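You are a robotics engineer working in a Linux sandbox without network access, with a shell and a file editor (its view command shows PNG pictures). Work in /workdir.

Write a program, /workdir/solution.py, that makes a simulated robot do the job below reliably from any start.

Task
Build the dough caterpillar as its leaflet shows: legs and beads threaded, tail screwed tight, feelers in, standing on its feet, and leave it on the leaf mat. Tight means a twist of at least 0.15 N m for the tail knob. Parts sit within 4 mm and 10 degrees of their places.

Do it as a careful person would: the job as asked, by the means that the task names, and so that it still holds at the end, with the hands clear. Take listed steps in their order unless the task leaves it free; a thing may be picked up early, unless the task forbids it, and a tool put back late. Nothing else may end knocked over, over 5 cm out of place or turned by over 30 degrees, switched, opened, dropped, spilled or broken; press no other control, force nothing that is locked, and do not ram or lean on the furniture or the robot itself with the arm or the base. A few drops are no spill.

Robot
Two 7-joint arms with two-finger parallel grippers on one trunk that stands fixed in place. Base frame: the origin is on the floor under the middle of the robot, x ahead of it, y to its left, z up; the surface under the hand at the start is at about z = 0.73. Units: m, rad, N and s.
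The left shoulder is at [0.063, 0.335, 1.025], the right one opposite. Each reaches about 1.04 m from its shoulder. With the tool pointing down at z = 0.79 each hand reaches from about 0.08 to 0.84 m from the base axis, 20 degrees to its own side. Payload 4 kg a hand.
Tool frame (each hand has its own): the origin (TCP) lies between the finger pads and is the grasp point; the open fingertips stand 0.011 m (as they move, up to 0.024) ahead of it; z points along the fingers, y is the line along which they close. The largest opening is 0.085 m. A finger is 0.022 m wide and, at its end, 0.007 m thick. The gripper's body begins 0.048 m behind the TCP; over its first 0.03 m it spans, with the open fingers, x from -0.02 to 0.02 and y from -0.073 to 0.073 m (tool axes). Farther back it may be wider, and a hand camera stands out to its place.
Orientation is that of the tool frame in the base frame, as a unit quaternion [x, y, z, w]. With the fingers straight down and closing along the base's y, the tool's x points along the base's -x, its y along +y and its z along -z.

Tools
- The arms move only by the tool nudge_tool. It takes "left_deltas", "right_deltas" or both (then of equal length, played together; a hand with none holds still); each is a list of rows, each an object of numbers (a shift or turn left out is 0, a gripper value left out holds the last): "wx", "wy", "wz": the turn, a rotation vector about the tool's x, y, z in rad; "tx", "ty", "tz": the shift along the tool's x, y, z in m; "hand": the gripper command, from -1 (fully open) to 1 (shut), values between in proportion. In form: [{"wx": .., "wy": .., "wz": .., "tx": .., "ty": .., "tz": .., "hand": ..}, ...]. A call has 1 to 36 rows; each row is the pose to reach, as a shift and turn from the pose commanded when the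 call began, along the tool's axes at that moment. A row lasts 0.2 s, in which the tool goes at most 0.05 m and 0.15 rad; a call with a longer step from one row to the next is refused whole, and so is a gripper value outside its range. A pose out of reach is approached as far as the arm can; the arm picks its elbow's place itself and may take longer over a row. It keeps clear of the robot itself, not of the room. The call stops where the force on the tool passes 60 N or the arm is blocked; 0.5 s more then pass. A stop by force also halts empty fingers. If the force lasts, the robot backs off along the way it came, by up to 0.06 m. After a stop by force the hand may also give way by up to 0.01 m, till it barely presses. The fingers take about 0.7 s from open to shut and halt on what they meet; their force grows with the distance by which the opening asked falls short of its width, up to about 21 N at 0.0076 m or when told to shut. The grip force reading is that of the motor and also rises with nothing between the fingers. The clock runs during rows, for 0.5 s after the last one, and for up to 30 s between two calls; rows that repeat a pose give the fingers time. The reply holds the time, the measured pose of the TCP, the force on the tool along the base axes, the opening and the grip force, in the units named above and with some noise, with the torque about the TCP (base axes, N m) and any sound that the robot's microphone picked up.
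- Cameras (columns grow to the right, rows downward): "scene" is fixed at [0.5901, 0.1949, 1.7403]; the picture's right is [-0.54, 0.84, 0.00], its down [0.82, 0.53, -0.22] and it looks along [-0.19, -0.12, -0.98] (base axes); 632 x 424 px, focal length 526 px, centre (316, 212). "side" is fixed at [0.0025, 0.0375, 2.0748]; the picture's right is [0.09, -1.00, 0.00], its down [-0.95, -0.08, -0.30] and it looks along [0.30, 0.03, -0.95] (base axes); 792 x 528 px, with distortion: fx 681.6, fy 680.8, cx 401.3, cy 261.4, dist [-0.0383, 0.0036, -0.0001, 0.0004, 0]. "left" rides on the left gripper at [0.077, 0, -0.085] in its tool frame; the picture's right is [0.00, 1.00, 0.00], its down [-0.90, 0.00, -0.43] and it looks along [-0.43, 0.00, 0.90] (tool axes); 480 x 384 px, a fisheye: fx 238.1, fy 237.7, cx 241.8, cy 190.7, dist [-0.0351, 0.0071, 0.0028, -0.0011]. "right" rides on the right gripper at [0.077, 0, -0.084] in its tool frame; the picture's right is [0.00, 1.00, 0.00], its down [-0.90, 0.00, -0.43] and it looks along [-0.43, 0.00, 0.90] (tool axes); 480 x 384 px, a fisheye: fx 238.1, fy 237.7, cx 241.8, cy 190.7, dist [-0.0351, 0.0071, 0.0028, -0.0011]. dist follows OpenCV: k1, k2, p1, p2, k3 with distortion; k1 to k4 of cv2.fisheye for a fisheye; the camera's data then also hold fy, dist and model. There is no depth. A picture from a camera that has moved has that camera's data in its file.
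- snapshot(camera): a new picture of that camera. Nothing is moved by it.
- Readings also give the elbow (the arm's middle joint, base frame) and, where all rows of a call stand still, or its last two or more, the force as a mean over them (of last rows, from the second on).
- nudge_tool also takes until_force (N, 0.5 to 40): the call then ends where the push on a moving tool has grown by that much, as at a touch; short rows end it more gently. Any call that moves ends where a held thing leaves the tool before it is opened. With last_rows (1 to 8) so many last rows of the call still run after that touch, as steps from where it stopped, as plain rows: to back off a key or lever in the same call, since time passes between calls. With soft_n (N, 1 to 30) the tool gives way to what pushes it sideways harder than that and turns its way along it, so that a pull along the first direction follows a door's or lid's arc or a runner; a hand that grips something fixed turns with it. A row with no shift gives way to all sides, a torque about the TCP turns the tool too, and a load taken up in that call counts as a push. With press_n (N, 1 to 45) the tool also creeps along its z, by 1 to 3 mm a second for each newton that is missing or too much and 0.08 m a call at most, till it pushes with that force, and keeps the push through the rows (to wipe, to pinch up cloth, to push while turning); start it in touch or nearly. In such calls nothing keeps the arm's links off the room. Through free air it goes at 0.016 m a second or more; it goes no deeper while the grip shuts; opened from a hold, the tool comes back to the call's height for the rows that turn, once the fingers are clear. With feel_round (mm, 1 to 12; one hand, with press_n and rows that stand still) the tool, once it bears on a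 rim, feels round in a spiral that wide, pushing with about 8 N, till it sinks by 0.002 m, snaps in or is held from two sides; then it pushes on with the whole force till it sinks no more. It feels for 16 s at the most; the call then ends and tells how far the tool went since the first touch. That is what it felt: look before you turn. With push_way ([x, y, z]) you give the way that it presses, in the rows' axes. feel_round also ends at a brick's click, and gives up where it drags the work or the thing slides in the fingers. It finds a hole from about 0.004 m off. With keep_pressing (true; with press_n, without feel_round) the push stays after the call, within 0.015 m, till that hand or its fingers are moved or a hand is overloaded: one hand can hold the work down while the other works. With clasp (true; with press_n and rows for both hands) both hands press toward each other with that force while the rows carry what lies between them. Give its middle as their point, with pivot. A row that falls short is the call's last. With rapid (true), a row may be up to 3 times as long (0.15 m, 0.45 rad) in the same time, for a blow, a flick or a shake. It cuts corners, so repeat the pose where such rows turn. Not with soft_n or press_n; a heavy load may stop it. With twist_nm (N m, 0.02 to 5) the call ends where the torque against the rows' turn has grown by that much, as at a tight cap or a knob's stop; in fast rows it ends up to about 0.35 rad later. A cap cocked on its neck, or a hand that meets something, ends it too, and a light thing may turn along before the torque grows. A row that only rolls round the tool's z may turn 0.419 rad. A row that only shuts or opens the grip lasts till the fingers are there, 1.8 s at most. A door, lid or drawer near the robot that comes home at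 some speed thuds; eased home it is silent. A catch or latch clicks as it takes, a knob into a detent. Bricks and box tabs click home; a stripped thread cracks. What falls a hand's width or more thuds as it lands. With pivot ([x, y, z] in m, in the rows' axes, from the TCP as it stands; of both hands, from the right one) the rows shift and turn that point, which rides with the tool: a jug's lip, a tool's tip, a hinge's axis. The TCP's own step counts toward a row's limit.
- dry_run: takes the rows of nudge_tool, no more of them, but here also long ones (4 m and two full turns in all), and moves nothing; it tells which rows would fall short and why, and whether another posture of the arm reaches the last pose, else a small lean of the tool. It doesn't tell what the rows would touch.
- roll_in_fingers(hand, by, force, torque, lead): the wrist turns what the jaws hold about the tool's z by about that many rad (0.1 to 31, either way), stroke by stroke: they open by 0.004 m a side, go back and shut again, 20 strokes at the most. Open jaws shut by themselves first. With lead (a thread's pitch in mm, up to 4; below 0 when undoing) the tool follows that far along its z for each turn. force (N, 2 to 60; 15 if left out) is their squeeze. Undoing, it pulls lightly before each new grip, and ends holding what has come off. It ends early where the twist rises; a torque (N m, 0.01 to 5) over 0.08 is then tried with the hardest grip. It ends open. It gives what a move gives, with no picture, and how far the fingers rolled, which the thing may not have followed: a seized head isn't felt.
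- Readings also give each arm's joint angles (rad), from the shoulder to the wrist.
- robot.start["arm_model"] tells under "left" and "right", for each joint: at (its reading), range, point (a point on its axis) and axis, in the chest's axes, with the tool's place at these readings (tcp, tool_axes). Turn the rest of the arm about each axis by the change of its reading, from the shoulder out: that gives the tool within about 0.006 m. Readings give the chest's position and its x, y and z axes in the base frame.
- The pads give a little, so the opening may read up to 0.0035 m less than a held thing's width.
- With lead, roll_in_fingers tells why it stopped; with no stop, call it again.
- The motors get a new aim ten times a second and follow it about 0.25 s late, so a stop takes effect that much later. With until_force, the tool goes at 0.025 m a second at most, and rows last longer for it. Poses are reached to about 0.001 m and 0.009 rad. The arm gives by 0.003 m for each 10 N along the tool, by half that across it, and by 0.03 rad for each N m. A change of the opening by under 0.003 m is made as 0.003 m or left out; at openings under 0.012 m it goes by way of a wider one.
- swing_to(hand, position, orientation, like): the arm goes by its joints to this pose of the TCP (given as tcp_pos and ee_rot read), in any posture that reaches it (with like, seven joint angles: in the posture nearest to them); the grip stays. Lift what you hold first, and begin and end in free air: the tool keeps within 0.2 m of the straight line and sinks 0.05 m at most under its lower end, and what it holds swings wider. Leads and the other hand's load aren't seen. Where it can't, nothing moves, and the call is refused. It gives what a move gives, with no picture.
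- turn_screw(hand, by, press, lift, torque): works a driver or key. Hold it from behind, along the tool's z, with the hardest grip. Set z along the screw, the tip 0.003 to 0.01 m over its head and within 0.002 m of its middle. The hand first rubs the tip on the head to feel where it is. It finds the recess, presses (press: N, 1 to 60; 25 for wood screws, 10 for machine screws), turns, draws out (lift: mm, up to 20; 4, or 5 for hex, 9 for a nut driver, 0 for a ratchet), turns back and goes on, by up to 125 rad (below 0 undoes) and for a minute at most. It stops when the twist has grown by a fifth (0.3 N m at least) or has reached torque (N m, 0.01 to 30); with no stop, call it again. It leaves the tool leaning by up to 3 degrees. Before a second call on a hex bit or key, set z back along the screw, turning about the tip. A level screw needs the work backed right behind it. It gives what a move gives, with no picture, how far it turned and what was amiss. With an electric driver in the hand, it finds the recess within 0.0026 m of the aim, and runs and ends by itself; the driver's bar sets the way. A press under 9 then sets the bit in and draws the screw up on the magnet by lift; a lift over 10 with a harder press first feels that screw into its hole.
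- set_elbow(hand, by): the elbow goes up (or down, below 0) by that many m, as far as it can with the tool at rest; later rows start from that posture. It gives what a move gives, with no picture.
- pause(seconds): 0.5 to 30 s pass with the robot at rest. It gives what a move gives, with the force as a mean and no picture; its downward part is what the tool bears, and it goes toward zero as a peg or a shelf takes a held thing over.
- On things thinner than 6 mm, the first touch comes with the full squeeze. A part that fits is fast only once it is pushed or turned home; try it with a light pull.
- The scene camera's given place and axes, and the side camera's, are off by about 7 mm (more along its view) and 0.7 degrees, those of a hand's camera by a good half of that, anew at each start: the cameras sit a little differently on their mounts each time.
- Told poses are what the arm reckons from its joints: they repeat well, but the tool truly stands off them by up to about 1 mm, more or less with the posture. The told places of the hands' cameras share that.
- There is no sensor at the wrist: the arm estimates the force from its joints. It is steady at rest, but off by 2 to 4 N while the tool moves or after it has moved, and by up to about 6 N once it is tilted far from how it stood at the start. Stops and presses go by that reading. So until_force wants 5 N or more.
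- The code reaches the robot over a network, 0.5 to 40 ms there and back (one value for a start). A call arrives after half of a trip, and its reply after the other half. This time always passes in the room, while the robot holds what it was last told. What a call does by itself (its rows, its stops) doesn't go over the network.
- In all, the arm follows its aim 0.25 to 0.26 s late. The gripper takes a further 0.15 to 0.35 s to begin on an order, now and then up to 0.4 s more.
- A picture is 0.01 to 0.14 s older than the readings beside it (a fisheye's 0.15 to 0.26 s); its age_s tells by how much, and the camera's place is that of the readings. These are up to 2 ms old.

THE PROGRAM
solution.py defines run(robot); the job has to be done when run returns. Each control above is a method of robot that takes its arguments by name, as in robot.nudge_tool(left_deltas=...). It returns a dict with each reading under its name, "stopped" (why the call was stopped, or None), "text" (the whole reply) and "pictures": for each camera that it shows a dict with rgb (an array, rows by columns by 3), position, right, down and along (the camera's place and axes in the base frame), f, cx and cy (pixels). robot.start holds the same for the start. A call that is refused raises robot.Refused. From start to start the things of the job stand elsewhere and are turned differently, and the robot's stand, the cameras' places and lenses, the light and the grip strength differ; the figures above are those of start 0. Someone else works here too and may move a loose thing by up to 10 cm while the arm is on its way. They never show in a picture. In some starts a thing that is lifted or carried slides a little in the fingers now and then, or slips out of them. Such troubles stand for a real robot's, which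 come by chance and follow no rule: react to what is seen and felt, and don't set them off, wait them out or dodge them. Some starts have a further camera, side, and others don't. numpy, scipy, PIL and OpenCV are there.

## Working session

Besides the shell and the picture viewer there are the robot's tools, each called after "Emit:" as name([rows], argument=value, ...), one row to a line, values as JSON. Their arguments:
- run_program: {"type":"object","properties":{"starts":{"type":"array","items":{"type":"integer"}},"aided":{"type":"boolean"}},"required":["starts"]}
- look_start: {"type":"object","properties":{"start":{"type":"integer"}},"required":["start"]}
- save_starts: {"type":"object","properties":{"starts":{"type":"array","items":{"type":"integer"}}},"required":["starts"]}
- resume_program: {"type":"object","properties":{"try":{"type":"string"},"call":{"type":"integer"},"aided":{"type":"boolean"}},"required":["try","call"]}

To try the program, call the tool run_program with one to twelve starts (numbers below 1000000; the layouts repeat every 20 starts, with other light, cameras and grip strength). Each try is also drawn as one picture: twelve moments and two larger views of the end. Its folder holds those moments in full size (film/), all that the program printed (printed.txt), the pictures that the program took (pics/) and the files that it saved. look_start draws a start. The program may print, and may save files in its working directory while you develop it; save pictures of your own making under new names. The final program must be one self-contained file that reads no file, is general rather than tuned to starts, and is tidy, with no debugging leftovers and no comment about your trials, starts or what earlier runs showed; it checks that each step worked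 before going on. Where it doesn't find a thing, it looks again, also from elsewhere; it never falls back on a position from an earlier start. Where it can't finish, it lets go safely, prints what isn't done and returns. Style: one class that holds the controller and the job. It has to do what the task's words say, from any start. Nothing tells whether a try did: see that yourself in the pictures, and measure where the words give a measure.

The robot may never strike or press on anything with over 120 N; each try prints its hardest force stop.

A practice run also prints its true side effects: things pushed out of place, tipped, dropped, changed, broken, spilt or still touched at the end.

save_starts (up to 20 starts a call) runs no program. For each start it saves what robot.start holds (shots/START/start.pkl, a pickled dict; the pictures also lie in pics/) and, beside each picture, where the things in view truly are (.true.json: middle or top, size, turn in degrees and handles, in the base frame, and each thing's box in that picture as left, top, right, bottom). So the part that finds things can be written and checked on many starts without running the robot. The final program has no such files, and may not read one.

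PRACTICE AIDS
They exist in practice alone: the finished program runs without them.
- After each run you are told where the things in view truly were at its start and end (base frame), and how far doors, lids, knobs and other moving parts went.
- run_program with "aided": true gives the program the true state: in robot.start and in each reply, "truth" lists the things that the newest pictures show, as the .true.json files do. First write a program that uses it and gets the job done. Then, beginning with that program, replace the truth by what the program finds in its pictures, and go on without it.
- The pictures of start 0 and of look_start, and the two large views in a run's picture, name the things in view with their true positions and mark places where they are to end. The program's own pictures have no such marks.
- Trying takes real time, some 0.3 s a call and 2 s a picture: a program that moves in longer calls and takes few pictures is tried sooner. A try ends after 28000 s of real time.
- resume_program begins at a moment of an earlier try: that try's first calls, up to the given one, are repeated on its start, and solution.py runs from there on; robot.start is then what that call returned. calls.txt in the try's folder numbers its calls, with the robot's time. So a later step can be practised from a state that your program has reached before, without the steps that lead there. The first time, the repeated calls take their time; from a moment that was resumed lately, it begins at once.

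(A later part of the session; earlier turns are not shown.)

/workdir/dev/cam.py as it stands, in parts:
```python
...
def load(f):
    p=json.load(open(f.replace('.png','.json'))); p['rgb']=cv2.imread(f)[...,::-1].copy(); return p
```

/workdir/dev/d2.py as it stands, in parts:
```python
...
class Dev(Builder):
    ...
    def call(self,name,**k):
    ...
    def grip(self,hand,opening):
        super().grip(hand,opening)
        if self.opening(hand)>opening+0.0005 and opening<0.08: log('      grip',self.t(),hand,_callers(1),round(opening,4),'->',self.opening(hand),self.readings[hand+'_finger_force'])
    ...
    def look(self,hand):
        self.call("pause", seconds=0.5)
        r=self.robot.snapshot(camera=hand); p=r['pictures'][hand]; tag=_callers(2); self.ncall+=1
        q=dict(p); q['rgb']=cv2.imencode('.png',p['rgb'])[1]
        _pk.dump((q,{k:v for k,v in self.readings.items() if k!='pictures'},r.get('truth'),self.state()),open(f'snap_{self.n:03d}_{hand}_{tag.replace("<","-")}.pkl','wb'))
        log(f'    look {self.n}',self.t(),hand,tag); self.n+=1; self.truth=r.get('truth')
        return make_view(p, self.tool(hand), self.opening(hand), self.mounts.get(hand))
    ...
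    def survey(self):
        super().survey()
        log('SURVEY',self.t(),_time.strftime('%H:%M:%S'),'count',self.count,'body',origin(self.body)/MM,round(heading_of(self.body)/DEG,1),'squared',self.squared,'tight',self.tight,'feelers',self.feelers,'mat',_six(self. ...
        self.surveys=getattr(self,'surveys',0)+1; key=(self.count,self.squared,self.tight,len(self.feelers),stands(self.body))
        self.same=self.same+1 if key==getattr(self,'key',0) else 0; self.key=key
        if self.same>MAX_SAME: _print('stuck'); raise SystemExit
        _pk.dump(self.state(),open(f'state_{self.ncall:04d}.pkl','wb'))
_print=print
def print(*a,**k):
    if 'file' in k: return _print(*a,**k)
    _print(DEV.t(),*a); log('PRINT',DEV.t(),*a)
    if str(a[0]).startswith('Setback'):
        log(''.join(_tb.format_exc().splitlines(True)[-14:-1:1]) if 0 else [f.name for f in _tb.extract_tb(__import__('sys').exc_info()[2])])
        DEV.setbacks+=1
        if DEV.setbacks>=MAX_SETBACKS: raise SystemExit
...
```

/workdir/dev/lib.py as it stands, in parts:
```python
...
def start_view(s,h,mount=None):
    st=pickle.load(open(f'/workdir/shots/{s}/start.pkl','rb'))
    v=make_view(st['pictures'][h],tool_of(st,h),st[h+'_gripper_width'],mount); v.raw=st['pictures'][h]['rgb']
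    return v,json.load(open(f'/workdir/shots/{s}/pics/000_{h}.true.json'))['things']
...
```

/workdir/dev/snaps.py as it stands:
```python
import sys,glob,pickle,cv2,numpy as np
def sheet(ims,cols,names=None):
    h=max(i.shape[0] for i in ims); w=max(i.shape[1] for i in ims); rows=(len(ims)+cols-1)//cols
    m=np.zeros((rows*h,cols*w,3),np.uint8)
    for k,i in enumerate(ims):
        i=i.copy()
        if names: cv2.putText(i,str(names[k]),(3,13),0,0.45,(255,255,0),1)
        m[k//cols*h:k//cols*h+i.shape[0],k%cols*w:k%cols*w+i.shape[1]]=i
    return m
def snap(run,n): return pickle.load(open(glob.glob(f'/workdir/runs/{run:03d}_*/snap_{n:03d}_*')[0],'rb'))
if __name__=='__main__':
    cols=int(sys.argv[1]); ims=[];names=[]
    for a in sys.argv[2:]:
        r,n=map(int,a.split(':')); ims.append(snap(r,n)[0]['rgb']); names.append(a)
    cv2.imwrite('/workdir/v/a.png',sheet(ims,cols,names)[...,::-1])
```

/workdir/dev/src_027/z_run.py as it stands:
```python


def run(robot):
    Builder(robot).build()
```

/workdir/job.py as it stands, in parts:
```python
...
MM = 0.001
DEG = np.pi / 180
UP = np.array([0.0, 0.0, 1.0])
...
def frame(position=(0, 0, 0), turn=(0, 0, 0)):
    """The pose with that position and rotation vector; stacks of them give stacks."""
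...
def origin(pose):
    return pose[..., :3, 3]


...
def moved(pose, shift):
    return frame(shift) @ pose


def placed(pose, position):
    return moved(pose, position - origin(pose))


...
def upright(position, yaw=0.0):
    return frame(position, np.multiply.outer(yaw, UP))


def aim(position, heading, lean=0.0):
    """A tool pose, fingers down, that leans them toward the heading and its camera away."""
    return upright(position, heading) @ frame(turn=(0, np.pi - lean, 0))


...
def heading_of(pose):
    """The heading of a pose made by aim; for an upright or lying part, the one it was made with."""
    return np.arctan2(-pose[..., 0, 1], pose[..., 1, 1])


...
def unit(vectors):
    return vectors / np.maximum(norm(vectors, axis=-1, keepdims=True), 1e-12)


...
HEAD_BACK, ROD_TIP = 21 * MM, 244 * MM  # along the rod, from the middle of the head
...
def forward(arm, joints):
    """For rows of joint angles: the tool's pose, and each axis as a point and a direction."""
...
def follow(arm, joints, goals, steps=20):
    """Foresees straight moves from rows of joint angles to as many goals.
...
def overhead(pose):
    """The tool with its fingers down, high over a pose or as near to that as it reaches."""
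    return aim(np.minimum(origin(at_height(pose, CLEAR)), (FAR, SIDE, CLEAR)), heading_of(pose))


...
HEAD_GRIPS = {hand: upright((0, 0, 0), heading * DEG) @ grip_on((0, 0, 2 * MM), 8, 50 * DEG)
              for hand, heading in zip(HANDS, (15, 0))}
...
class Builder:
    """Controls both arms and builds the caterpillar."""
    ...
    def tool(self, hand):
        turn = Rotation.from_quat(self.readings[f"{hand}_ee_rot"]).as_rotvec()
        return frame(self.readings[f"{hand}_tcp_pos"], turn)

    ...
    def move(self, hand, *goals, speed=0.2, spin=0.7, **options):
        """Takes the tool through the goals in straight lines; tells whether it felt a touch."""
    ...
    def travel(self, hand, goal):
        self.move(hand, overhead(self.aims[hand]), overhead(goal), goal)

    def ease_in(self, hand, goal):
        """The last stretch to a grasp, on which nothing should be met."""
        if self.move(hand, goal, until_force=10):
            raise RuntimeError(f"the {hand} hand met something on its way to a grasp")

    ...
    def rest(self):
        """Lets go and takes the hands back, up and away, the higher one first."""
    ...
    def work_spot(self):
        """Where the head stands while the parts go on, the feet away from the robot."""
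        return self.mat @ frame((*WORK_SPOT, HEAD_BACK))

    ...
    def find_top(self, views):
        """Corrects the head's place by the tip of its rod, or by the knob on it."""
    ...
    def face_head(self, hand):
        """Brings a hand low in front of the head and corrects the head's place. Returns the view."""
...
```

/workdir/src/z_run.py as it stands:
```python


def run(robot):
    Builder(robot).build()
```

```bash
cd /workdir; for d in runs/029_* runs/028_* runs/027_*; do echo "$(basename $d): $(grep -h 'grip .*close_on' $d/log.txt | awk '$6<0.01{printf "%.1f>%.1f:%.1f ",$6*1000,$8*1000,$9} $6>0.035{printf "[%.1f>%.1f:%.1f] ",$6*1000,$8*1000,$9}') | max $(grep -h 'grip .*pick_up 0.0 ' $d/log.txt | awk '{printf "%s:%s ",substr($4,1,1),$9}')"; done
```

```text
029_start10: 7.2>8.4:22.4 7.2>8.4:22.0 7.2>8.4:22.3 7.2>8.4:22.0 7.2>8.4:21.7  | max r:34.9 r:34.7 l:34.9 r:34.5 r:34.2 
029_start11: 7.2>8.8:4.3 6.0>8.5:7.8 4.8>8.5:12.8  | max r:21.9 r:21.8 r:21.7 
029_start12: 8.4>11.6:13.1 8.4>9.2:0.1 7.2>8.8:5.6 6.0>7.5:24.2 [46.5>51.3:13.7] 0.0>31.6:39.9 0.0>32.0:40.0 0.0>32.0:39.4 0.0>31.6:39.4 0.0>31.6:40.0 0.0>31.6:40.1 0.0>32.0:39.4 0.0>31.6:39.7 0.0>31.6:40.0 0.0>32.0:40.1 0.0>32.0:39.5  | max r:39.8 l:39.9 r:39.6 r:39.1 r:40.1 
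029_start13:  | max r:42.3 
029_start14: 7.2>8.8:4.8 6.0>8.4:7.6 4.8>8.4:13.4 [46.5>51.7:13.8] 0.0>31.9:28.8 0.0>31.9:28.5 0.0>31.5:29.2 0.0>31.5:28.4 0.0>31.5:28.8 0.0>31.9:28.9 0.0>31.9:29.1 0.0>31.5:29.2 0.0>31.3:29.0 0.0>31.5:28.9 0.0>31.5:28.8  | max r:28.6 l:28.6 r:28.6 r:28.8 r:28.7 
029_start2: 7.2>8.4:14.1 [46.5>51.6:11.9] [43.3>51.3:20.5] 0.0>31.5:22.5 0.0>31.5:22.7 0.0>31.5:23.0 0.0>32.1:22.8 0.0>32.1:23.1 0.0>31.5:22.5 0.0>31.5:22.7 0.0>31.5:22.5 0.0>31.5:22.8 0.0>32.1:22.7  | max r:22.9 r:22.9 r:23.2 l:22.8 r:22.3 
029_start3: 8.4>11.6:12.6 7.2>8.4:21.2  | max r:32.5 r:32.4 
029_start6:  | max r:41.0 r:40.3 r:41.0 
029_start7: 8.4>12.0:11.3 7.2>8.1:23.5 [46.5>51.2:14.5] 0.0>31.7:39.9 0.0>31.7:40.2 0.0>32.0:39.8 0.0>32.0:40.2 0.0>32.0:40.0 0.0>32.0:39.7 0.0>31.7:40.3 0.0>31.7:39.8 0.0>31.7:39.1 0.0>31.7:39.4  | max r:39.6 r:40.1 r:39.5 l:39.6 r:39.5 
029_start9: 7.2>8.4:16.6 [46.5>51.6:14.6] [46.5>51.6:15.4] [46.5>51.6:14.5] 0.0>32.1:26.7 0.0>31.5:27.2 0.0>31.5:27.0 0.0>31.5:26.5 0.0>31.5:27.0 0.0>32.1:27.2 0.0>32.1:26.8 0.0>31.5:26.6 0.0>31.5:27.3 0.0>31.5:27.2 0.0>32.1:27.0  | max r:26.6 r:26.4 r:27.5 l:26.7 l:26.9 r:26.4 r:26.6 r:26.6 
028_start8:  | max 
027_start0: 5.8>8.3:13.2  | max r:20.7 r:21.1 
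027_start1: 5.8>8.4:16.7 9.0>9.6:0.0 5.8>8.4:19.5 [46.5>51.2:14.2] 0.0>31.6:25.8 0.0>31.9:26.3 0.0>31.6:25.8 0.0>31.6:25.7 0.0>31.6:26.2 0.0>31.6:25.6 0.0>31.9:26.0 0.0>31.9:26.1 0.0>31.6:26.3 0.0>31.9:25.8 0.0>31.6:25.7  | max r:25.9 r:25.7 l:25.6 r:25.3 r:25.6 l:25.7 l:25.8 
027_start2:  | max r:23.0 
027_start3: 9.0>11.6:11.8 9.0>9.7:0.1 5.8>8.4:23.1  | max r:32.5 r:32.6 r:32.6 r:32.9 l:32.9 
027_start5: 9.0>9.6:1.5 5.8>8.3:11.7 [46.5>51.5:11.9] [43.3>51.2:18.7] 0.0>31.7:25.9 0.0>31.7:25.9 0.0>31.7:25.7 0.0>32.0:26.0 0.0>32.0:26.0 0.0>31.7:25.6 0.0>31.7:25.7 0.0>31.7:25.7 0.0>31.7:25.8 0.0>31.7:25.4 0.0>31.7:26.2  | max r:26.2 r:25.7 r:26.0 l:25.4 r:25.4 l:25.9 l:25.7 
027_start6: 5.8>8.0:20.9 5.8>7.6:25.4  | max r:40.8 r:40.6 r:41.4 
027_start7: 9.0>12.0:11.1 9.0>9.9:0.1 5.8>8.3:9.7 5.8>8.1:22.4  | max r:39.6 r:39.0 r:39.8 
027_start8: 5.8>8.4:20.5 [46.5>51.6:15.6] 0.0>31.6:35.4 0.0>30.8:34.4 0.0>31.6:34.8 0.0>31.6:34.5 0.0>32.1:34.8 0.0>32.1:34.5 0.0>31.6:34.5 0.0>31.6:35.1 0.0>31.6:35.1 0.0>31.6:34.6  | max r:34.7 r:34.6 l:34.6 r:34.7 r:34.4 l:34.7 l:35.2 grep: runs/028_start8/log.txt: No such file or directory
grep: runs/028_start8/log.txt: No such file or directory
```

```bash
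cd /workdir; cat > dev/t40.py <<'E'
exec(open('dev/lib.py').read())
Q={'left':[],'right':[]}
for f in sorted(glob.glob('runs/029_*/snap_*'))+sorted(glob.glob('runs/028_*/snap_*')):
    p,rd,tr,st=pickle.load(open(f,'rb')); h='left' if '_left_' in f else 'right'
    Q[h].append((f,rd[h+'_joint angles'],rd[h+'_elbow'],st['arms'][h]))
pickle.dump(Q,open('v/Q.pkl','wb'))
for h in Q:
    q=np.array([e[1] for e in Q[h]]); print(h,len(q),q.min(0),q.max(0)); print(Q[h][0][3].limits)
E
python3 dev/t40.py; grep -h ELBOW runs/029_*/log.txt runs/028_*/log.txt | cut -c1-110 | head -20
```

```text
left 427 [-0.318  0.155 -0.707  0.953 -2.044 -0.38  -2.84 ] [1.648 0.969 1.555 2.372 1.531 1.63  2.815]
[[-3.0543 -2.1991 -3.0543  0.0349 -3.0543 -2.042  -3.0543]
 [ 3.0543  2.1991  3.0543  2.5307  3.0543  2.042   3.0543]]
right 506 [-0.773  0.236 -1.107  0.412 -2.005 -0.433 -2.377] [1.784 1.281 1.175 2.384 2.161 1.838 2.522]
[[-3.0543 -2.1991 -3.0543  0.0349 -3.0543 -2.042  -3.0543]
 [ 3.0543  2.1991  3.0543  2.5307  3.0543  2.042   3.0543]]
      ELBOW [234s c125] pick_up<fetch [0.322, 0.419, 1.342]
      ELBOW [238s c126] ease_in<pick_up [0.3547, 0.4192, 1.312]
      ELBOW [239s c127] grip<grip [0.3547, 0.4192, 1.312]
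      ELBOW [220s c117] travel<fetch [0.2448, 0.3949, 1.3971]
      ELBOW [221s c118] grip<grip [0.2449, 0.396, 1.3973]
      ELBOW [222s c119] fetch<thread [0.2449, 0.396, 1.3973]
      ELBOW [223s c121] pick_up<fetch [0.3229, 0.4259, 1.339]
      ELBOW [226s c122] ease_in<pick_up [0.3419, 0.4101, 1.3259]
      ELBOW [227s c123] grip<grip [0.3419, 0.4101, 1.3259]
      ELBOW [330s c177] travel<fetch [0.2551, 0.3919, 1.393]
      ELBOW [331s c178] grip<grip [0.255, 0.392, 1.3921]
      ELBOW [332s c179] fetch<thread [0.255, 0.3923, 1.3929]
      ELBOW [333s c181] pick_up<fetch [0.3299, 0.419, 1.3349]
      ELBOW [335s c182] ease_in<pick_up [0.3589, 0.4339, 1.3031]
      ELBOW [336s c183] pick_up<fetch [0.358, 0.4339, 1.3029]
      ELBOW [337s c185] grip<grip [0.359, 0.433, 1.302]
      ELBOW [339s c186] rest<survey [0.361, 0.4129, 1.307]grep: runs/028_*/log.txt: No such file or directory
```

```bash
cd /workdir; cat dev/mk.py; cat > dev/x38.py <<'E'
def run(robot):
    global DEV
    DEV=b=Dev(robot); b.setbacks=0; b.truth=None
    b.survey(); hand='left'
    b.face_head(hand)
    grasp = placed(b.work_spot(), origin(b.body)) @ HEAD_GRIPS[hand]
    b.move(hand, grasp @ frame((0, 0, -0.04)), speed=0.1)
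    b.ease_in(hand, grasp)
    for ask in (50,49,48,47,46):
        out=[]
        for k in range(10):
            b.grip(hand,[0.085,0.07,0.062][k%3])
            t=b.readings['t']; Builder.grip(b,hand,ask*MM); r=b.readings
            out.append(f"{r['left_gripper_width']*1000:.1f}:{r['left_finger_force']:.1f}({r['t']-t:.1f})")
        _print(ask,' '.join(out))
    b.rest()
E
python3 dev/mk.py dev/d2.py dev/x38.py
```

```text
import sys,glob
src=''.join(open(f).read() for f in sorted(glob.glob('/workdir/src/[a-y]_*.py')))
args=sys.argv[1:]
if not args: src+=open('/workdir/src/z_run.py').read()
for f in args:
    if f.endswith('.pkl'): src+='\nRESUME='+repr(open(f,'rb').read())+'\n'
    elif f.endswith('.py'): src+='\n\n'+open(f).read()
    else: src+='\n'+f+'\n'
open('/workdir/solution.py','w').write(src)
compile(src,'solution.py','exec')
```

Emit:
run_program(starts=[13,12], aided=true)

```text
start 13: the program ran to its end; ended at 182 s after 129 calls; force stops 0; side effects: grub head broken; picture: runs/038_start13/film.png
truly, at the start (base frame, m): leaf mat top [0.535, 0.04, 0.732], turned -90.0 degrees; caterpillar head middle [0.551, -0.007, 0.864], turned 20.0 degrees; leg piece middle [0.338, 0.082, 0.735], turned 0.0 degrees; dough bead middle [0.389, 0.005, 0.748], turned 92.0 degrees; dough bead middle [0.51, 0.335, 0.748], turned 85.0 degrees; leg piece middle [0.397, -0.198, 0.735], turned 4.0 degrees; dough bead middle [0.382, -0.064, 0.748], turned 66.0 degrees; dough bead middle [0.379, 0.206, 0.748], turned 67.0 degrees; leg piece middle [0.416, 0.332, 0.735], turned -172.0 degrees; dough bead middle [0.498, -0.215, 0.748], turned 89.0 degrees; feeler middle [0.618, 0.331, 0.765], turned 78.0 degrees; feeler middle [0.608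, 0.284, 0.765], turned 78.0 degrees; tail knob middle [0.595, -0.205, 0.747], turned -59.0 degrees; feeler block middle [0.613, 0.307, 0.741], turned -102.0 degrees
truly, at the end (base frame, m): leaf mat top [0.535, 0.04, 0.732], turned -90.0 degrees; caterpillar head middle [0.559, -0.003, 0.864], turned 19.0 degrees; leg piece middle [0.338, 0.082, 0.735], turned 0.0 degrees; dough bead middle [0.389, 0.005, 0.748], turned 92.0 degrees; dough bead middle [0.51, 0.335, 0.748], turned 85.0 degrees; leg piece middle [0.397, -0.198, 0.735], turned 4.0 degrees; dough bead middle [0.381, -0.064, 0.748], turned 67.0 degrees; dough bead middle [0.379, 0.206, 0.748], turned 67.0 degrees; leg piece middle [0.416, 0.332, 0.735], turned -172.0 degrees; dough bead middle [0.498, -0.215, 0.748], turned 89.0 degrees; feeler middle [0.618, 0.331, 0.765], turned 78.0 degrees; feeler middle [0.608, 0.284, 0.765], turned 78.0 degrees; tail knob middle [0.595, -0.205, 0.747], turned -59.0 degrees; feeler block middle [0.613, 0.307, 0.741], turned -102.0 degrees; heart middle [0.467, -0.383, 0.739], turned -80.0 degrees; door lever middle [0.088, 0.522, 1.021], turned to -0.0 degrees (shut 0.0, open 40.0)
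truly, parts that move: door lever turns from 0 (shut) to 40 (open) degrees: -0 at the start, -0 to -0 on the way, -0 at the end
50 50.0:32.7(1.2) 50.8:0.8(1.3) 50.4:1.5(1.1) 50.8:0.9(1.3) 50.8:0.5(1.1) 50.4:1.7(1.1) 50.8:1.0(1.3) 50.8:0.8(1.3) 50.4:1.5(1.1) 50.8:0.8(1.3)
49 49.6:5.8(1.5) 49.2:5.4(1.1) 50.0:3.2(1.1) 48.0:24.7(1.3) 49.2:1.5(1.3) 49.6:1.1(1.2) 49.6:1.0(1.3) 50.0:0.6(1.1) 49.2:1.6(1.1) 49.6:1.2(1.3)
48 48.8:3.2(2.1) 48.8:3.0(1.1) 50.8:0.1(1.8) 48.8:1.4(1.3) 48.4:2.1(1.3) 47.6:6.6(1.1) 48.8:2.7(2.1) 47.6:5.2(1.3) 46.0:32.0(1.1) 48.8:0.9(1.3)
47 54.0:2.3(2.0) 48.0:4.9(1.3) 48.0:4.9(1.0) 47.6:6.0(1.1) 47.6:4.9(1.1) 47.6:5.7(1.3) 47.6:5.4(1.5) 46.4:25.8(1.1) 50.4:0.1(2.0) 49.6:0.0(1.9)
46 47.2:4.8(2.2) 46.7:3.4(1.3) 44.8:26.4(1.1) 44.8:30.3(1.6) 46.7:3.6(1.1) 46.7:3.8(1.1) 44.4:31.2(1.3) 46.7:3.2(1.1) 46.7:4.0(1.1) 50.0:0.1(2.1)

start 12: the program ran to its end; ended at 184 s after 129 calls; force stops 0; side effects: none; picture: runs/038_start12/film.png
truly, at the start (base frame, m): leaf mat top [0.535, 0.04, 0.732], turned -90.0 degrees; caterpillar head middle [0.576, 0.072, 0.864], turned 33.0 degrees; leg piece middle [0.379, 0.092, 0.735], turned -20.0 degrees; dough bead middle [0.363, 0.007, 0.748], turned 71.0 degrees; dough bead middle [0.456, 0.344, 0.748], turned 81.0 degrees; leg piece middle [0.348, -0.237, 0.735], turned 21.0 degrees; dough bead middle [0.38, -0.083, 0.748], turned 99.0 degrees; dough bead middle [0.345, 0.176, 0.748], turned 105.0 degrees; leg piece middle [0.356, 0.271, 0.735], turned 173.0 degrees; dough bead middle [0.467, -0.246, 0.748], turned 72.0 degrees; feeler middle [0.563, 0.334, 0.765], turned 96.0 degrees; feeler middle [0.569, 0.286, 0.765], turned 96.0 degrees; tail knob middle [0.529, -0.239,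 0.747], turned -82.0 degrees; feeler block middle [0.566, 0.31, 0.741], turned -84.0 degrees; door lever middle [0.089, 0.522, 1.021], turned to -0.0 degrees (shut 0.0, open 40.0); dough caterpillar leaflet middle [0.761, 0.029, 0.863], turned -88.0 degrees
truly, at the end (base frame, m): leaf mat top [0.535, 0.04, 0.732], turned -90.0 degrees; caterpillar head middle [0.592, 0.076, 0.864], turned 28.0 degrees; leg piece middle [0.379, 0.092, 0.735], turned -20.0 degrees; dough bead middle [0.363, 0.007, 0.748], turned 71.0 degrees; dough bead middle [0.456, 0.344, 0.748], turned 81.0 degrees; leg piece middle [0.348, -0.237, 0.735], turned 21.0 degrees; dough bead middle [0.38, -0.083, 0.748], turned 99.0 degrees; dough bead middle [0.345, 0.176, 0.748], turned 105.0 degrees; leg piece middle [0.356, 0.271, 0.735], turned 173.0 degrees; dough bead middle [0.467, -0.246, 0.748], turned 72.0 degrees; feeler middle [0.563, 0.334, 0.765], turned 96.0 degrees; feeler middle [0.569, 0.286, 0.765], turned 96.0 degrees; tail knob middle [0.529, -0.239, 0.747], turned -82.0 degrees; feeler block middle [0.566, 0.31, 0.741], turned -84.0 degrees; heart middle [0.467, -0.383, 0.739], turned -80.0 degrees; door lever middle [0.089, 0.522, 1.021], turned to -0.0 degrees (shut 0.0, open 40.0)
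truly, parts that move: door lever turns from 0 (shut) to 40 (open) degrees: -0 at the start, -0 to -0 on the way, -0 at the end
50 52.7:6.6(1.3) 52.7:7.4(1.2) 52.4:7.2(1.1) 52.4:7.5(1.3) 52.4:7.2(1.1) 52.4:7.7(1.4) 52.4:8.2(1.3) 52.4:8.0(1.1) 52.4:7.8(1.1) 52.4:8.0(1.3)
49 52.0:10.2(1.3) 52.0:10.6(1.6) 52.0:10.9(1.7) 52.4:10.0(1.5) 52.0:11.6(1.4) 52.0:10.8(1.8) 52.0:10.2(1.3) 52.0:10.6(1.1) 52.0:10.5(1.6) 52.0:10.0(1.3)
48 51.7:11.3(1.3) 51.7:11.6(1.2) 51.7:11.7(1.1) 51.7:11.3(1.1) 51.7:11.8(1.3) 51.7:11.6(1.2) 51.7:10.8(1.3) 51.7:11.9(1.3) 51.7:12.0(1.1) 51.7:11.4(1.4)
47 51.3:14.4(1.3) 51.3:15.2(1.1) 50.7:14.5(1.8) 51.3:13.2(1.3) 50.7:14.5(1.7) 50.7:14.3(1.8) 50.7:12.4(1.3) 50.7:11.7(1.8) 50.7:12.1(1.8) 50.7:11.9(1.3)
46 50.3:14.0(1.5) 50.0:14.5(1.2) 50.0:15.5(1.3) 50.0:13.1(1.3) 50.0:15.1(1.1) 50.0:15.0(1.9) 50.0:12.2(1.3) 50.0:12.2(2.0) 50.0:11.7(1.7) 50.0:12.5(1.3)
```

```bash
cd /workdir; grep -h -A1 "SURVEY.*count 8\|SURVEY.*count 9" runs/029_start{12,14,7,2}/log.txt runs/027_start{1,8,5}/log.txt | grep SURVEY | cut -c1-110 | awk '{print $2,$6,$8,$9,$10,$11,$12,$13}' | head -40; cat > dev/x39.py <<'E'
def run(robot):
    global DEV
    DEV=b=Dev(robot); b.setbacks=0; b.truth=None
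    b.survey(); hand='left'
    grip=upright((0,0,0),-np.pi/2)@aim((ROD_TIP+0.006)*UP,0)
    over = moved(grip, 0.04 * UP)
    b.travel(hand, b.body @ over); b.grip(hand,0.04)
    b.find_top([b.look(hand)])
    b.move(hand, b.body @ over); b.ease_in(hand, b.body @ grip)
    for ask in (3,2.5,2,3.5,4):
        out=[]
        for k in range(10):
            b.grip(hand,[0.04,0.03,0.02][k%3])
            t=b.readings['t']; Builder.grip(b,hand,ask*MM); r=b.readings; b.call('pause',seconds=1); r2=b.readings
            out.append(f"{r['left_gripper_width']*1000:.1f}:{r['left_finger_force']:.1f}/{r2['left_finger_force']:.1f}({r['t']-t:.1f})")
        _print(ask,' '.join(out))
    b.rest()
E
python3 dev/mk.py dev/d2.py dev/x39.py
```

```text
[630s 8 [489.17 99.28 753.7 ] 0.9 squared
[880s 9 [497.79 95.42 753.45] 12.3 squared True
[745s 8 [492.09 98.6 753.48] -0.2 squared True
[997s 9 [492.32 97.68 752.95] -16.5 squared True
[1044s 9 [538.93 160.6 765.68] -90.7 squared True
[1090s 9 [539.51 160.73 766.11] -90.9 squared True
[1145s 9 [540. 160.53 765.85] -91.1 squared True
[581s 8 [488.38 99.98 752.94] 1.5 squared True
[800s 9 [488.8 98.4 753.53] -10.5 squared True
[847s 9 [539.02 161.11 765.84] -90.9 squared True
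[898s 9 [539.73 160.63 766.25] -91.1 squared True
[941s 9 [539.73 160.98 766.12] -91.2 squared True
[593s 8 [491.29 101.86 753.1 ] 0.1 squared
[831s 9 [492.57 101.82 753.08] -0.5 squared True
[880s 9 [539.25 162.72 765.72] -91.0 squared True
[932s 9 [539.73 162.99 765.93] -91.2 squared True
[982s 9 [539.71 163.12 765.96] -91.2 squared True
[950s 8 [482.98 102.52 751.8 ] 1.4 squared
[1177s 9 [483.26 103.81 752.47] -5.3 squared True
[1224s 9 [535.45 161.43 765.73] -90.3 squared True
[1266s 9 [536.04 161.49 766.04] -90.6 squared True
[1314s 9 [535.57 161.88 765.85] -90.3 squared True
[814s 8 [491.64 101.51 753.08] -1.8 squared True
[1048s 9 [496.31 100.05 753.07] -17.7 squared True
[1094s 9 [531.26 163.69 765.55] -89.1 squared True
[1137s 9 [532.25 163.56 765.43] -89.7 squared True
[1179s 9 [532.97 164.1 765.5 ] -90.0 squared
[682s 8 [489.09 98.12 752.44] 0.7 squared True
[905s 9 [490.89 98.58 752.66] 1.2 squared True
[952s 9 [536.22 161.08 765.78] -90.3 squared True
[995s 9 [535.76 160.68 766.11] -90.1 squared True
[1036s 9 [536.17 160.8 766.17] -90.3 squared True
```

Emit:
run_program(starts=[13,10])

```text
start 13: the program ran to its end; ended at 247 s after 177 calls; force stops 0; side effects: grub head broken; picture: runs/039_start13/film.png
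truly, at the start (base frame, m): leaf mat top [0.535, 0.04, 0.732], turned -90.0 degrees; caterpillar head middle [0.551, -0.007, 0.864], turned 20.0 degrees; leg piece middle [0.338, 0.082, 0.735], turned 0.0 degrees; dough bead middle [0.389, 0.005, 0.748], turned 92.0 degrees; dough bead middle [0.51, 0.335, 0.748], turned 85.0 degrees; leg piece middle [0.397, -0.198, 0.735], turned 4.0 degrees; dough bead middle [0.382, -0.064, 0.748], turned 66.0 degrees; dough bead middle [0.379, 0.206, 0.748], turned 67.0 degrees; leg piece middle [0.416, 0.332, 0.735], turned -172.0 degrees; dough bead middle [0.498, -0.215, 0.748], turned 89.0 degrees; feeler middle [0.618, 0.331, 0.765], turned 78.0 degrees; feeler middle [0.608, 0.284, 0.765], turned 78.0 degrees; tail knob middle [0.595, -0.205, 0.747], turned -59.0 degrees; feeler block middle [0.613, 0.307, 0.741], turned -102.0 degrees
truly, at the end (base frame, m): leaf mat top [0.535, 0.04, 0.732], turned -90.0 degrees; caterpillar head middle [0.55, -0.004, 0.864], turned 0.0 degrees; leg piece middle [0.338, 0.082, 0.735], turned 0.0 degrees; dough bead middle [0.389, 0.005, 0.748], turned 92.0 degrees; dough bead middle [0.51, 0.335, 0.748], turned 85.0 degrees; leg piece middle [0.397, -0.198, 0.735], turned 4.0 degrees; dough bead middle [0.382, -0.064, 0.748], turned 66.0 degrees; dough bead middle [0.379, 0.206, 0.748], turned 67.0 degrees; leg piece middle [0.416, 0.332, 0.735], turned -172.0 degrees; dough bead middle [0.498, -0.215, 0.748], turned 89.0 degrees; feeler middle [0.618, 0.331, 0.765], turned 78.0 degrees; feeler middle [0.608, 0.284, 0.765], turned 78.0 degrees; tail knob middle [0.595, -0.205, 0.747], turned -59.0 degrees; feeler block middle [0.613, 0.307, 0.741], turned -102.0 degrees;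 heart middle [0.467, -0.383, 0.739], turned -80.0 degrees; door lever middle [0.088, 0.522, 1.021], turned to -0.0 degrees (shut 0.0, open 40.0)
truly, parts that move: door lever turns from 0 (shut) to 40 (open) degrees: -0 at the start, -0 to -0 on the way, -0 at the end
3 6.4:33.2/33.3(1.7) 6.4:38.9/38.6(2.1) 6.0:39.9/40.4(1.1) 6.0:40.9/41.2(1.8) 6.0:40.5/40.8(1.9) 5.6:40.5/40.6(1.3) 5.6:40.9/40.3(1.8) 5.6:40.2/40.3(1.9) 6.0:40.9/40.9(1.1) 6.0:40.8/40.9(1.8)
2.5 5.6:40.5/40.2(1.8) 6.0:40.3/40.7(1.8) 6.0:40.0/40.7(1.1) 6.0:40.8/39.9(1.7) 5.6:40.2/40.2(1.8) 5.6:40.5/40.4(1.3) 5.6:40.2/41.0(1.7) 6.0:40.7/40.5(1.7) 6.0:41.0/41.0(1.1) 6.0:40.1/41.0(1.8)
2 6.0:39.9/40.4(1.5) 6.0:39.4/39.5(1.3) 5.6:40.1/40.4(1.3) 5.6:40.6/40.5(1.5) 5.6:40.0/40.2(1.3) 5.6:40.5/40.1(1.5) 5.6:40.0/40.6(1.5) 6.0:40.1/40.3(1.5) 6.0:40.2/40.2(1.3) 6.0:39.4/39.4(1.5)
3.5 5.6:40.2/40.4(1.3) 5.6:40.7/40.5(1.5) 5.6:40.5/40.0(1.3) 5.6:40.1/40.1(1.3) 5.6:40.3/40.1(1.1) 5.6:40.7/40.4(1.2) 6.0:39.1/39.4(1.5) 6.0:39.1/39.4(1.5) 6.0:39.2/38.8(1.1) 5.6:40.5/40.1(1.6)
4 5.6:40.3/40.1(1.5) 5.6:40.3/40.5(1.1) 5.6:40.6/40.1(1.3) 5.6:40.3/40.6(1.5) 5.6:40.7/40.5(1.5) 5.6:40.5/40.1(1.3) 6.0:39.5/39.7(1.7) 6.0:39.2/39.4(1.1) 6.0:38.4/38.9(1.3) 5.6:40.0/40.8(1.4)

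start 10: the program ran to its end; ended at 262 s after 178 calls; force stops 0; side effects: none; picture: runs/039_start10/film.png
truly, at the start (base frame, m): leaf mat top [0.535, 0.04, 0.732], turned -90.0 degrees; caterpillar head middle [0.552, 0.071, 0.864], turned -5.0 degrees; leg piece middle [0.331, 0.081, 0.735], turned -32.0 degrees; dough bead middle [0.366, -0.007, 0.748], turned 102.0 degrees; dough bead middle [0.443, 0.335, 0.748], turned 92.0 degrees; leg piece middle [0.359, -0.243, 0.735], turned -10.0 degrees; dough bead middle [0.324, -0.095, 0.748], turned 115.0 degrees; dough bead middle [0.368, 0.172, 0.748], turned 117.0 degrees; leg piece middle [0.35, 0.307, 0.735], turned -175.0 degrees; dough bead middle [0.511, -0.273, 0.748], turned 103.0 degrees; feeler middle [0.536, 0.383, 0.765], turned 78.0 degrees; feeler middle [0.526, 0.336, 0.765], turned 78.0 degrees; tail knob middle [0.573, -0.211, 0.747], turned -93.0 degrees; door lever middle [0.088, 0.522, 1.021], turned to -0.0 degrees (shut 0.0, open 40.0); feeler block middle [0.531, 0.36, 0.741], turned -102.0 degrees; dough caterpillar leaflet middle [0.767, 0.07, 0.863], turned -89.0 degrees
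truly, at the end (base frame, m): leaf mat top [0.535, 0.04, 0.732], turned -90.0 degrees; caterpillar head middle [0.552, 0.071, 0.864], turned 0.0 degrees; leg piece middle [0.331, 0.081, 0.735], turned -32.0 degrees; dough bead middle [0.366, -0.007, 0.748], turned 102.0 degrees; dough bead middle [0.443, 0.335, 0.748], turned 92.0 degrees; leg piece middle [0.359, -0.243, 0.735], turned -10.0 degrees; dough bead middle [0.324, -0.095, 0.748], turned 115.0 degrees; dough bead middle [0.368, 0.172, 0.748], turned 117.0 degrees; leg piece middle [0.35, 0.307, 0.735], turned -175.0 degrees; dough bead middle [0.511, -0.273, 0.748], turned 103.0 degrees; feeler middle [0.536, 0.383, 0.765], turned 78.0 degrees; feeler middle [0.526, 0.336, 0.765], turned 78.0 degrees; tail knob middle [0.573, -0.211, 0.747], turned -93.0 degrees; feeler block middle [0.531, 0.36, 0.741], turned -102.0 degrees; heart middle [0.467, -0.383, 0.739], turned -80.0 degrees; door lever middle [0.088, 0.522, 1.021], turned to -0.0 degrees (shut 0.0, open 40.0)
truly, parts that move: door lever turns from 0 (shut) to 40 (open) degrees: -0 at the start, -0 to -0 on the way, -0 at the end
3 6.7:25.8/26.1(1.1) 7.1:28.2/27.9(2.0) 7.1:29.0/29.5(1.1) 7.1:28.6/28.6(1.9) 6.7:30.1/29.3(2.0) 6.7:29.6/29.6(1.9) 6.7:30.2/29.3(2.1) 6.7:29.4/29.3(1.7) 6.7:29.8/29.6(1.8) 6.7:29.7/29.5(1.9)
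2.5 6.7:30.0/30.2(2.0) 6.7:29.4/29.4(1.8) 6.7:29.8/29.8(1.8) 6.7:29.4/29.9(1.8) 6.7:29.9/29.8(1.8) 6.7:30.0/30.2(1.7) 6.7:29.6/29.7(1.8) 6.7:29.3/29.6(1.8) 6.7:29.4/29.3(1.3) 6.7:29.4/30.0(1.9)
2 7.1:28.7/28.6(1.8) 7.1:29.5/29.7(1.8) 7.1:29.3/28.9(1.1) 7.1:28.8/28.9(1.8) 7.1:28.7/28.2(1.3) 7.1:27.4/27.4(1.2) 7.1:26.8/27.0(1.4) 7.1:27.4/27.5(1.4) 7.1:26.3/26.8(1.2) 7.1:26.2/26.6(1.3)
3.5 7.1:29.2/29.0(1.9) 7.1:29.3/28.5(1.9) 7.1:28.9/28.3(1.2) 6.7:26.8/26.8(1.9) 7.1:14.4/14.3(1.5) 6.7:29.6/28.1(1.1) 7.1:14.4/14.0(1.3) 6.7:28.7/28.6(1.9) 7.1:13.8/14.1(1.2) 7.1:28.7/28.6(1.9)
4 7.1:26.5/26.7(1.6) 7.1:26.3/26.3(1.4) 6.7:27.3/27.9(1.4) 7.1:26.7/26.7(1.5) 6.7:27.2/27.5(1.5) 7.1:26.6/26.3(1.3) 7.1:27.7/26.9(1.1) 6.7:27.8/27.7(1.5) 7.1:26.3/25.9(1.3) 7.1:27.8/26.8(1.8)
```

```bash
cd /workdir; cat > dev/t41.py <<'E'
exec(open('dev/lib.py').read())
Q=pickle.load(open('v/Q.pkl','rb'))
for h in Q:
    rows=[];E=[];T=[]
    for f,q,e,arm in Q[h]:
        q=np.array([q]); tool,pts,ax=forward(arm,q)
        J=np.c_[np.cross(ax[0],origin(tool)-pts[0]),ax[0]].T
        n=np.linalg.svd(J)[2][-1]; n*=np.sign(n[2])
        rows.append(np.r_[n*q[0],-n]); E.append(np.array(e)-pts[0,3])
        s,el,w=pts[0,1],pts[0,3],pts[0,5]; a=unit(w-s); up=unit(UP-a*a[2]); side=np.cross(up,a)
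        T.append((np.arctan2((el-s)@side,(el-s)@up)/DEG,*w,*e,heading_of(tool[0])/DEG,np.arccos(-tool[0,2,2])/DEG,f))
    A=np.unique(np.round(rows,2),axis=0); u,s,vt=np.linalg.svd(A,full_matrices=False); print(h,len(A),s/np.sqrt(len(A)));print(vt[-1]); print(np.abs(E).max(0))
    if h=='left':
        for t in sorted(T,key=lambda t:-t[5])[:400:14]: print(np.round(t[:-1],2),t[-1][5:60])
print([round(t['yaw']) for s in range(20) for t in start_view(s,'left')[1]+start_view(s,'right')[1] if 'head' in t['name']][::1])
E
python3 dev/t41.py
```

```text
left 311 [1.0308 0.4159 0.3276 0.2071 0.1939 0.0803 0.0657 0.0474 0.044  0.0258 0.0199 0.0067 0.0038 0.0021]
[ 0.0048  0.024  -0.0001  0.1072 -0.0023  0.0024 -0.0004 -0.0231  0.0301 -0.003   0.9927  0.0241 -0.0013  0.0199]
[0.0009 0.001  0.001 ]
[ 10.15   0.41   0.39   1.     0.36   0.43   1.3  -94.72  39.86] 029_start13/snap_038_left_pick_up-fetch.pkl
[  -0.87    0.43    0.39    1.11    0.28    0.36    1.38 -119.39   40.29] 029_start11/snap_017_left_fetch-thread.pkl
[  1.82   0.44   0.31   1.27   0.17   0.34   1.43 -90.48  40.  ] 029_start2/snap_019_left_look_at_load-look_at_load.pkl
[ -1.08   0.47   0.32   1.42   0.16   0.33   1.43 -90.16   0.33] 029_start12/snap_033_left_survey-survey.pkl
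[ -1.15   0.47   0.32   1.42   0.16   0.33   1.43 -90.06   0.04] 029_start6/snap_048_left_survey-survey.pkl
[ -2.32   0.47   0.32   1.42   0.15   0.32   1.44 -90.16   0.08] 029_start2/snap_041_left_survey-survey.pkl
[ -4.83   0.47   0.32   1.42   0.16   0.31   1.43 -90.06   0.11] 029_start13/snap_032_left_survey-survey.pkl
[ -6.91   0.47   0.32   1.42   0.16   0.3    1.43 -89.77   0.43] 029_start12/snap_045_left_survey-survey.pkl
[ -8.12   0.47   0.32   1.42   0.16   0.3    1.43 -89.84   0.3 ] 029_start6/snap_002_left_survey-survey.pkl
[ -8.11   0.47   0.32   1.42   0.16   0.3    1.43 -89.97   0.13] 029_start9/snap_029_left_survey-survey.pkl
[ -8.55   0.47   0.32   1.42   0.16   0.3    1.43 -89.96   0.29] 029_start9/snap_100_left_survey-survey.pkl
[ -8.61   0.47   0.32   1.42   0.16   0.3    1.43 -89.86   0.08] 029_start11/snap_058_left_survey-survey.pkl
[ -8.58   0.47   0.32   1.42   0.16   0.3    1.43 -90.22   0.1 ] 029_start14/snap_061_left_survey-survey.pkl
[ -8.61   0.47   0.32   1.42   0.16   0.3    1.43 -90.23   0.15] 029_start12/snap_109_left_survey-survey.pkl
[ -8.65   0.47   0.32   1.42   0.16   0.3    1.43 -90.11   0.22] 029_start6/snap_062_left_survey-survey.pkl
[ -9.2    0.47   0.32   1.42   0.16   0.3    1.43 -89.73   0.13] 029_start12/snap_080_left_survey-survey.pkl
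[17.7   0.35  0.08  1.18  0.25  0.29  1.4   0.22  0.14] 029_start9/snap_071_left_fetch-thread.pkl
[  -7.25    0.56    0.31    0.99    0.4     0.28    1.27 -150.43   40.  ] 029_start13/snap_018_left_pick_up-fetch.pkl
[  -8.04    0.58    0.29    1.11    0.35    0.27    1.33 -140.5     0.19] 029_start14/snap_103_left_pick_up-fetch.pkl
[ -2.66   0.55   0.21   1.18   0.3    0.26   1.36 178.96   0.5 ] 029_start2/snap_100_left_look_at_load-look_at_load.pkl
[  -0.41    0.52    0.16    1.17    0.29    0.25    1.37 -179.64    0.64] 029_start9/snap_128_left_look_at_load-look_at_load.pkl
[ -5.34   0.44   0.1    1.35   0.17   0.24   1.42 -90.59   0.15] 029_start9/snap_080_left_look_at_load-look_at_load.pkl
[ -16.61    0.44    0.3     1.18    0.22    0.24    1.4  -171.37    0.17] 029_start2/snap_063_left_fetch-thread.pkl
[-25.87   0.47   0.32   1.42   0.17   0.23   1.42 -90.23   0.17] 029_start7/snap_081_left_survey-survey.pkl
[ -2.62   0.55   0.11   1.18   0.3    0.21   1.35 178.95   0.75] 029_start2/snap_101_left_look_at_load-look_at_load.pkl
[-17.47   0.49   0.1    1.34   0.19   0.19   1.4  -58.63   0.04] 029_start3/snap_008_left_take_top-set_head.pkl
[-18.46   0.55   0.16   1.16   0.29   0.17   1.34 179.14   3.26] 029_start7/snap_093_left_look_at_load-look_at_load.pkl
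[-38.32   0.36   0.21   1.14   0.16   0.08   1.35  -0.14   0.01] 029_start10/snap_061_left_look_at_load-look_at_load.pkl
[-19.77   0.17   0.02   1.03   0.06   0.03   1.32  14.75  50.24] 029_start12/snap_051_left_face_head-find_turn.pkl
right 393 [1.0195 0.5368 0.296  0.2398 0.2275 0.1097 0.0872 0.0733 0.0547 0.0279 0.0243 0.0097 0.0035 0.0026]
[-0.0024  0.0251  0.0044  0.1478  0.0019  0.0025  0.0008 -0.0193  0.028  -0.0044  0.9874  0.0264  0.0038  0.0244]
[0.001  0.0011 0.001 ]
[-6, -6, 24, 24, -8, -8, 32, 32, 21, 21, -6, -6, -14, -14, 35, 35, -3, -3, -23, -23, -5, -5, -15, -15, 33, 33, 20, 20, 25, 25, -17, -17, 10, 10, 17, 17, 6, 6, 11, 11]
```

```bash
cd /workdir; cat > dev/t42.py <<'E'
exec(open('dev/lib.py').read())
Q=pickle.load(open('v/Q.pkl','rb'))
def swivel(arm,q):
    pts=forward(arm,q)[1]; s,el,w=pts[0,1],pts[0,3],pts[0,5]; a=unit(w-s); up=unit(UP-a*a[2]); side=np.cross(up,a)
    return np.arctan2((el-s)@side,(el-s)@up)/DEG, el[1]
for h in ['left']:
    for (f0,q0,_,arm),(f1,q1,_,_) in zip(Q[h],Q[h][1:]):
        if f0[:17]!=f1[:17]: continue
        q0,q1=np.array([q0]),np.array([q1]); T0,T1=forward(arm,q0)[0],forward(arm,q1)[0]
        if 'survey' in f0 and '_fetch-' in f1: route=[overhead(T0),overhead(T1),T1]
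        elif 'pick_up' in f1: route=[T1]
        else: continue
        q=q0
        for g in route: q=follow(arm,q,g).joints
        a,b,c=swivel(arm,q0),swivel(arm,q),swivel(arm,q1)
        if max(b[1],c[1])>0.3: print(f1[9:40],'head %4.0f lean %2.0f'%(heading_of(T1[0])/DEG,np.arccos(-T1[0,2,2])/DEG),'from %5.1f pred %5.1f real %5.1f | y %.3f %.3f'%(a[0],b[0],c[0],b[1],c[1]))
E
python3 dev/t42.py
```

```text
start10/snap_024_left_fetch-thr head  -91 lean 40 from  -8.4 pred  -8.5 real   4.0 | y 0.315 0.382
start11/snap_017_left_fetch-thr head -119 lean 40 from  -8.7 pred -10.8 real  -0.9 | y 0.309 0.360
start11/snap_018_left_pick_up-f head -119 lean 40 from  -0.9 pred   1.1 real   1.1 | y 0.382 0.382
start12/snap_021_left_fetch-thr head -118 lean 40 from  -8.7 pred  -8.8 real   3.4 | y 0.302 0.366
start12/snap_022_left_pick_up-f head -119 lean 40 from   3.4 pred   6.5 real   6.4 | y 0.388 0.387
start12/snap_035_left_fetch-put head  173 lean  0 from  -1.1 pred   3.1 real   2.9 | y 0.326 0.325
start12/snap_036_left_pick_up-f head  173 lean  0 from   2.9 pred   2.8 real   2.7 | y 0.300 0.300
start13/snap_024_left_fetch-thr head  -91 lean 40 from  -8.8 pred -10.1 real   3.0 | y 0.328 0.395
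start13/snap_030_left_fetch-thr head  -91 lean 40 from -18.0 pred -20.6 real  -8.4 | y 0.276 0.337
start13/snap_031_left_pick_up-f head  -87 lean 40 from  -8.4 pred  -8.4 real  -8.1 | y 0.365 0.366
start13/snap_037_left_fetch-thr head  -91 lean 40 from  -8.8 pred  -8.1 real   4.6 | y 0.325 0.392
start13/snap_038_left_pick_up-f head  -95 lean 40 from   4.6 pred  10.3 real  10.1 | y 0.435 0.434
start14/snap_017_left_fetch-thr head -120 lean 40 from  -8.4 pred  -7.8 real   1.8 | y 0.304 0.353
start14/snap_018_left_pick_up-f head -120 lean 40 from   1.8 pred   4.4 real   4.4 | y 0.371 0.371
start14/snap_110_left_fetch-add head -141 lean  0 from  -6.9 pred  -6.7 real  -7.8 | y 0.308 0.304
start14/snap_111_left_pick_up-f head -141 lean  0 from  -7.8 pred  -7.3 real  -7.3 | y 0.304 0.304
start2/snap_017_left_fetch-thre head -122 lean 40 from  -8.6 pred  -8.5 real   2.3 | y 0.301 0.357
start2/snap_018_left_pick_up-fe head -122 lean 40 from   2.3 pred   5.0 real   5.0 | y 0.374 0.373
start2/snap_057_left_fetch-thre head -177 lean  0 from  -2.3 pred   0.7 real   1.4 | y 0.342 0.346
start2/snap_088_left_fetch-add_ head -154 lean  0 from  -8.6 pred  -7.5 real  -6.9 | y 0.299 0.301
start2/snap_098_left_fetch-add_ head -154 lean  0 from  -7.9 pred  -7.4 real  -7.9 | y 0.320 0.318
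start2/snap_099_left_pick_up-fe head -154 lean  0 from  -7.9 pred  -7.7 real  -7.6 | y 0.319 0.319
start6/snap_017_left_fetch-thre head -118 lean 40 from  -8.7 pred  -8.8 real   4.1 | y 0.299 0.367
start6/snap_018_left_pick_up-fe head -121 lean 40 from   4.1 pred   7.6 real   7.5 | y 0.387 0.386
start7/snap_021_left_fetch-thre head  -90 lean 40 from  -8.7 pred   5.5 real  17.3 | y 0.275 0.330
start7/snap_061_left_fetch-thre head  -33 lean  0 from  -2.0 pred  -2.6 real  -2.7 | y 0.306 0.305
start7/snap_068_left_fetch-thre head  -89 lean  0 from  -4.3 pred  -4.8 real  -4.8 | y 0.302 0.302
start9/snap_017_left_fetch-thre head -118 lean 40 from  -8.5 pred  -8.1 real   2.6 | y 0.306 0.362
start9/snap_018_left_pick_up-fe head -119 lean 40 from   2.6 pred   5.3 real   5.3 | y 0.380 0.380
start9/snap_024_left_fetch-thre head -119 lean 40 from -18.3 pred -20.7 real  -8.8 | y 0.251 0.310
start9/snap_025_left_pick_up-fe head -117 lean 40 from  -8.8 pred  -8.7 real  -8.4 | y 0.319 0.321
start9/snap_078_left_fetch-thre head -121 lean  0 from  -3.6 pred  -2.2 real  -2.3 | y 0.302 0.301
```

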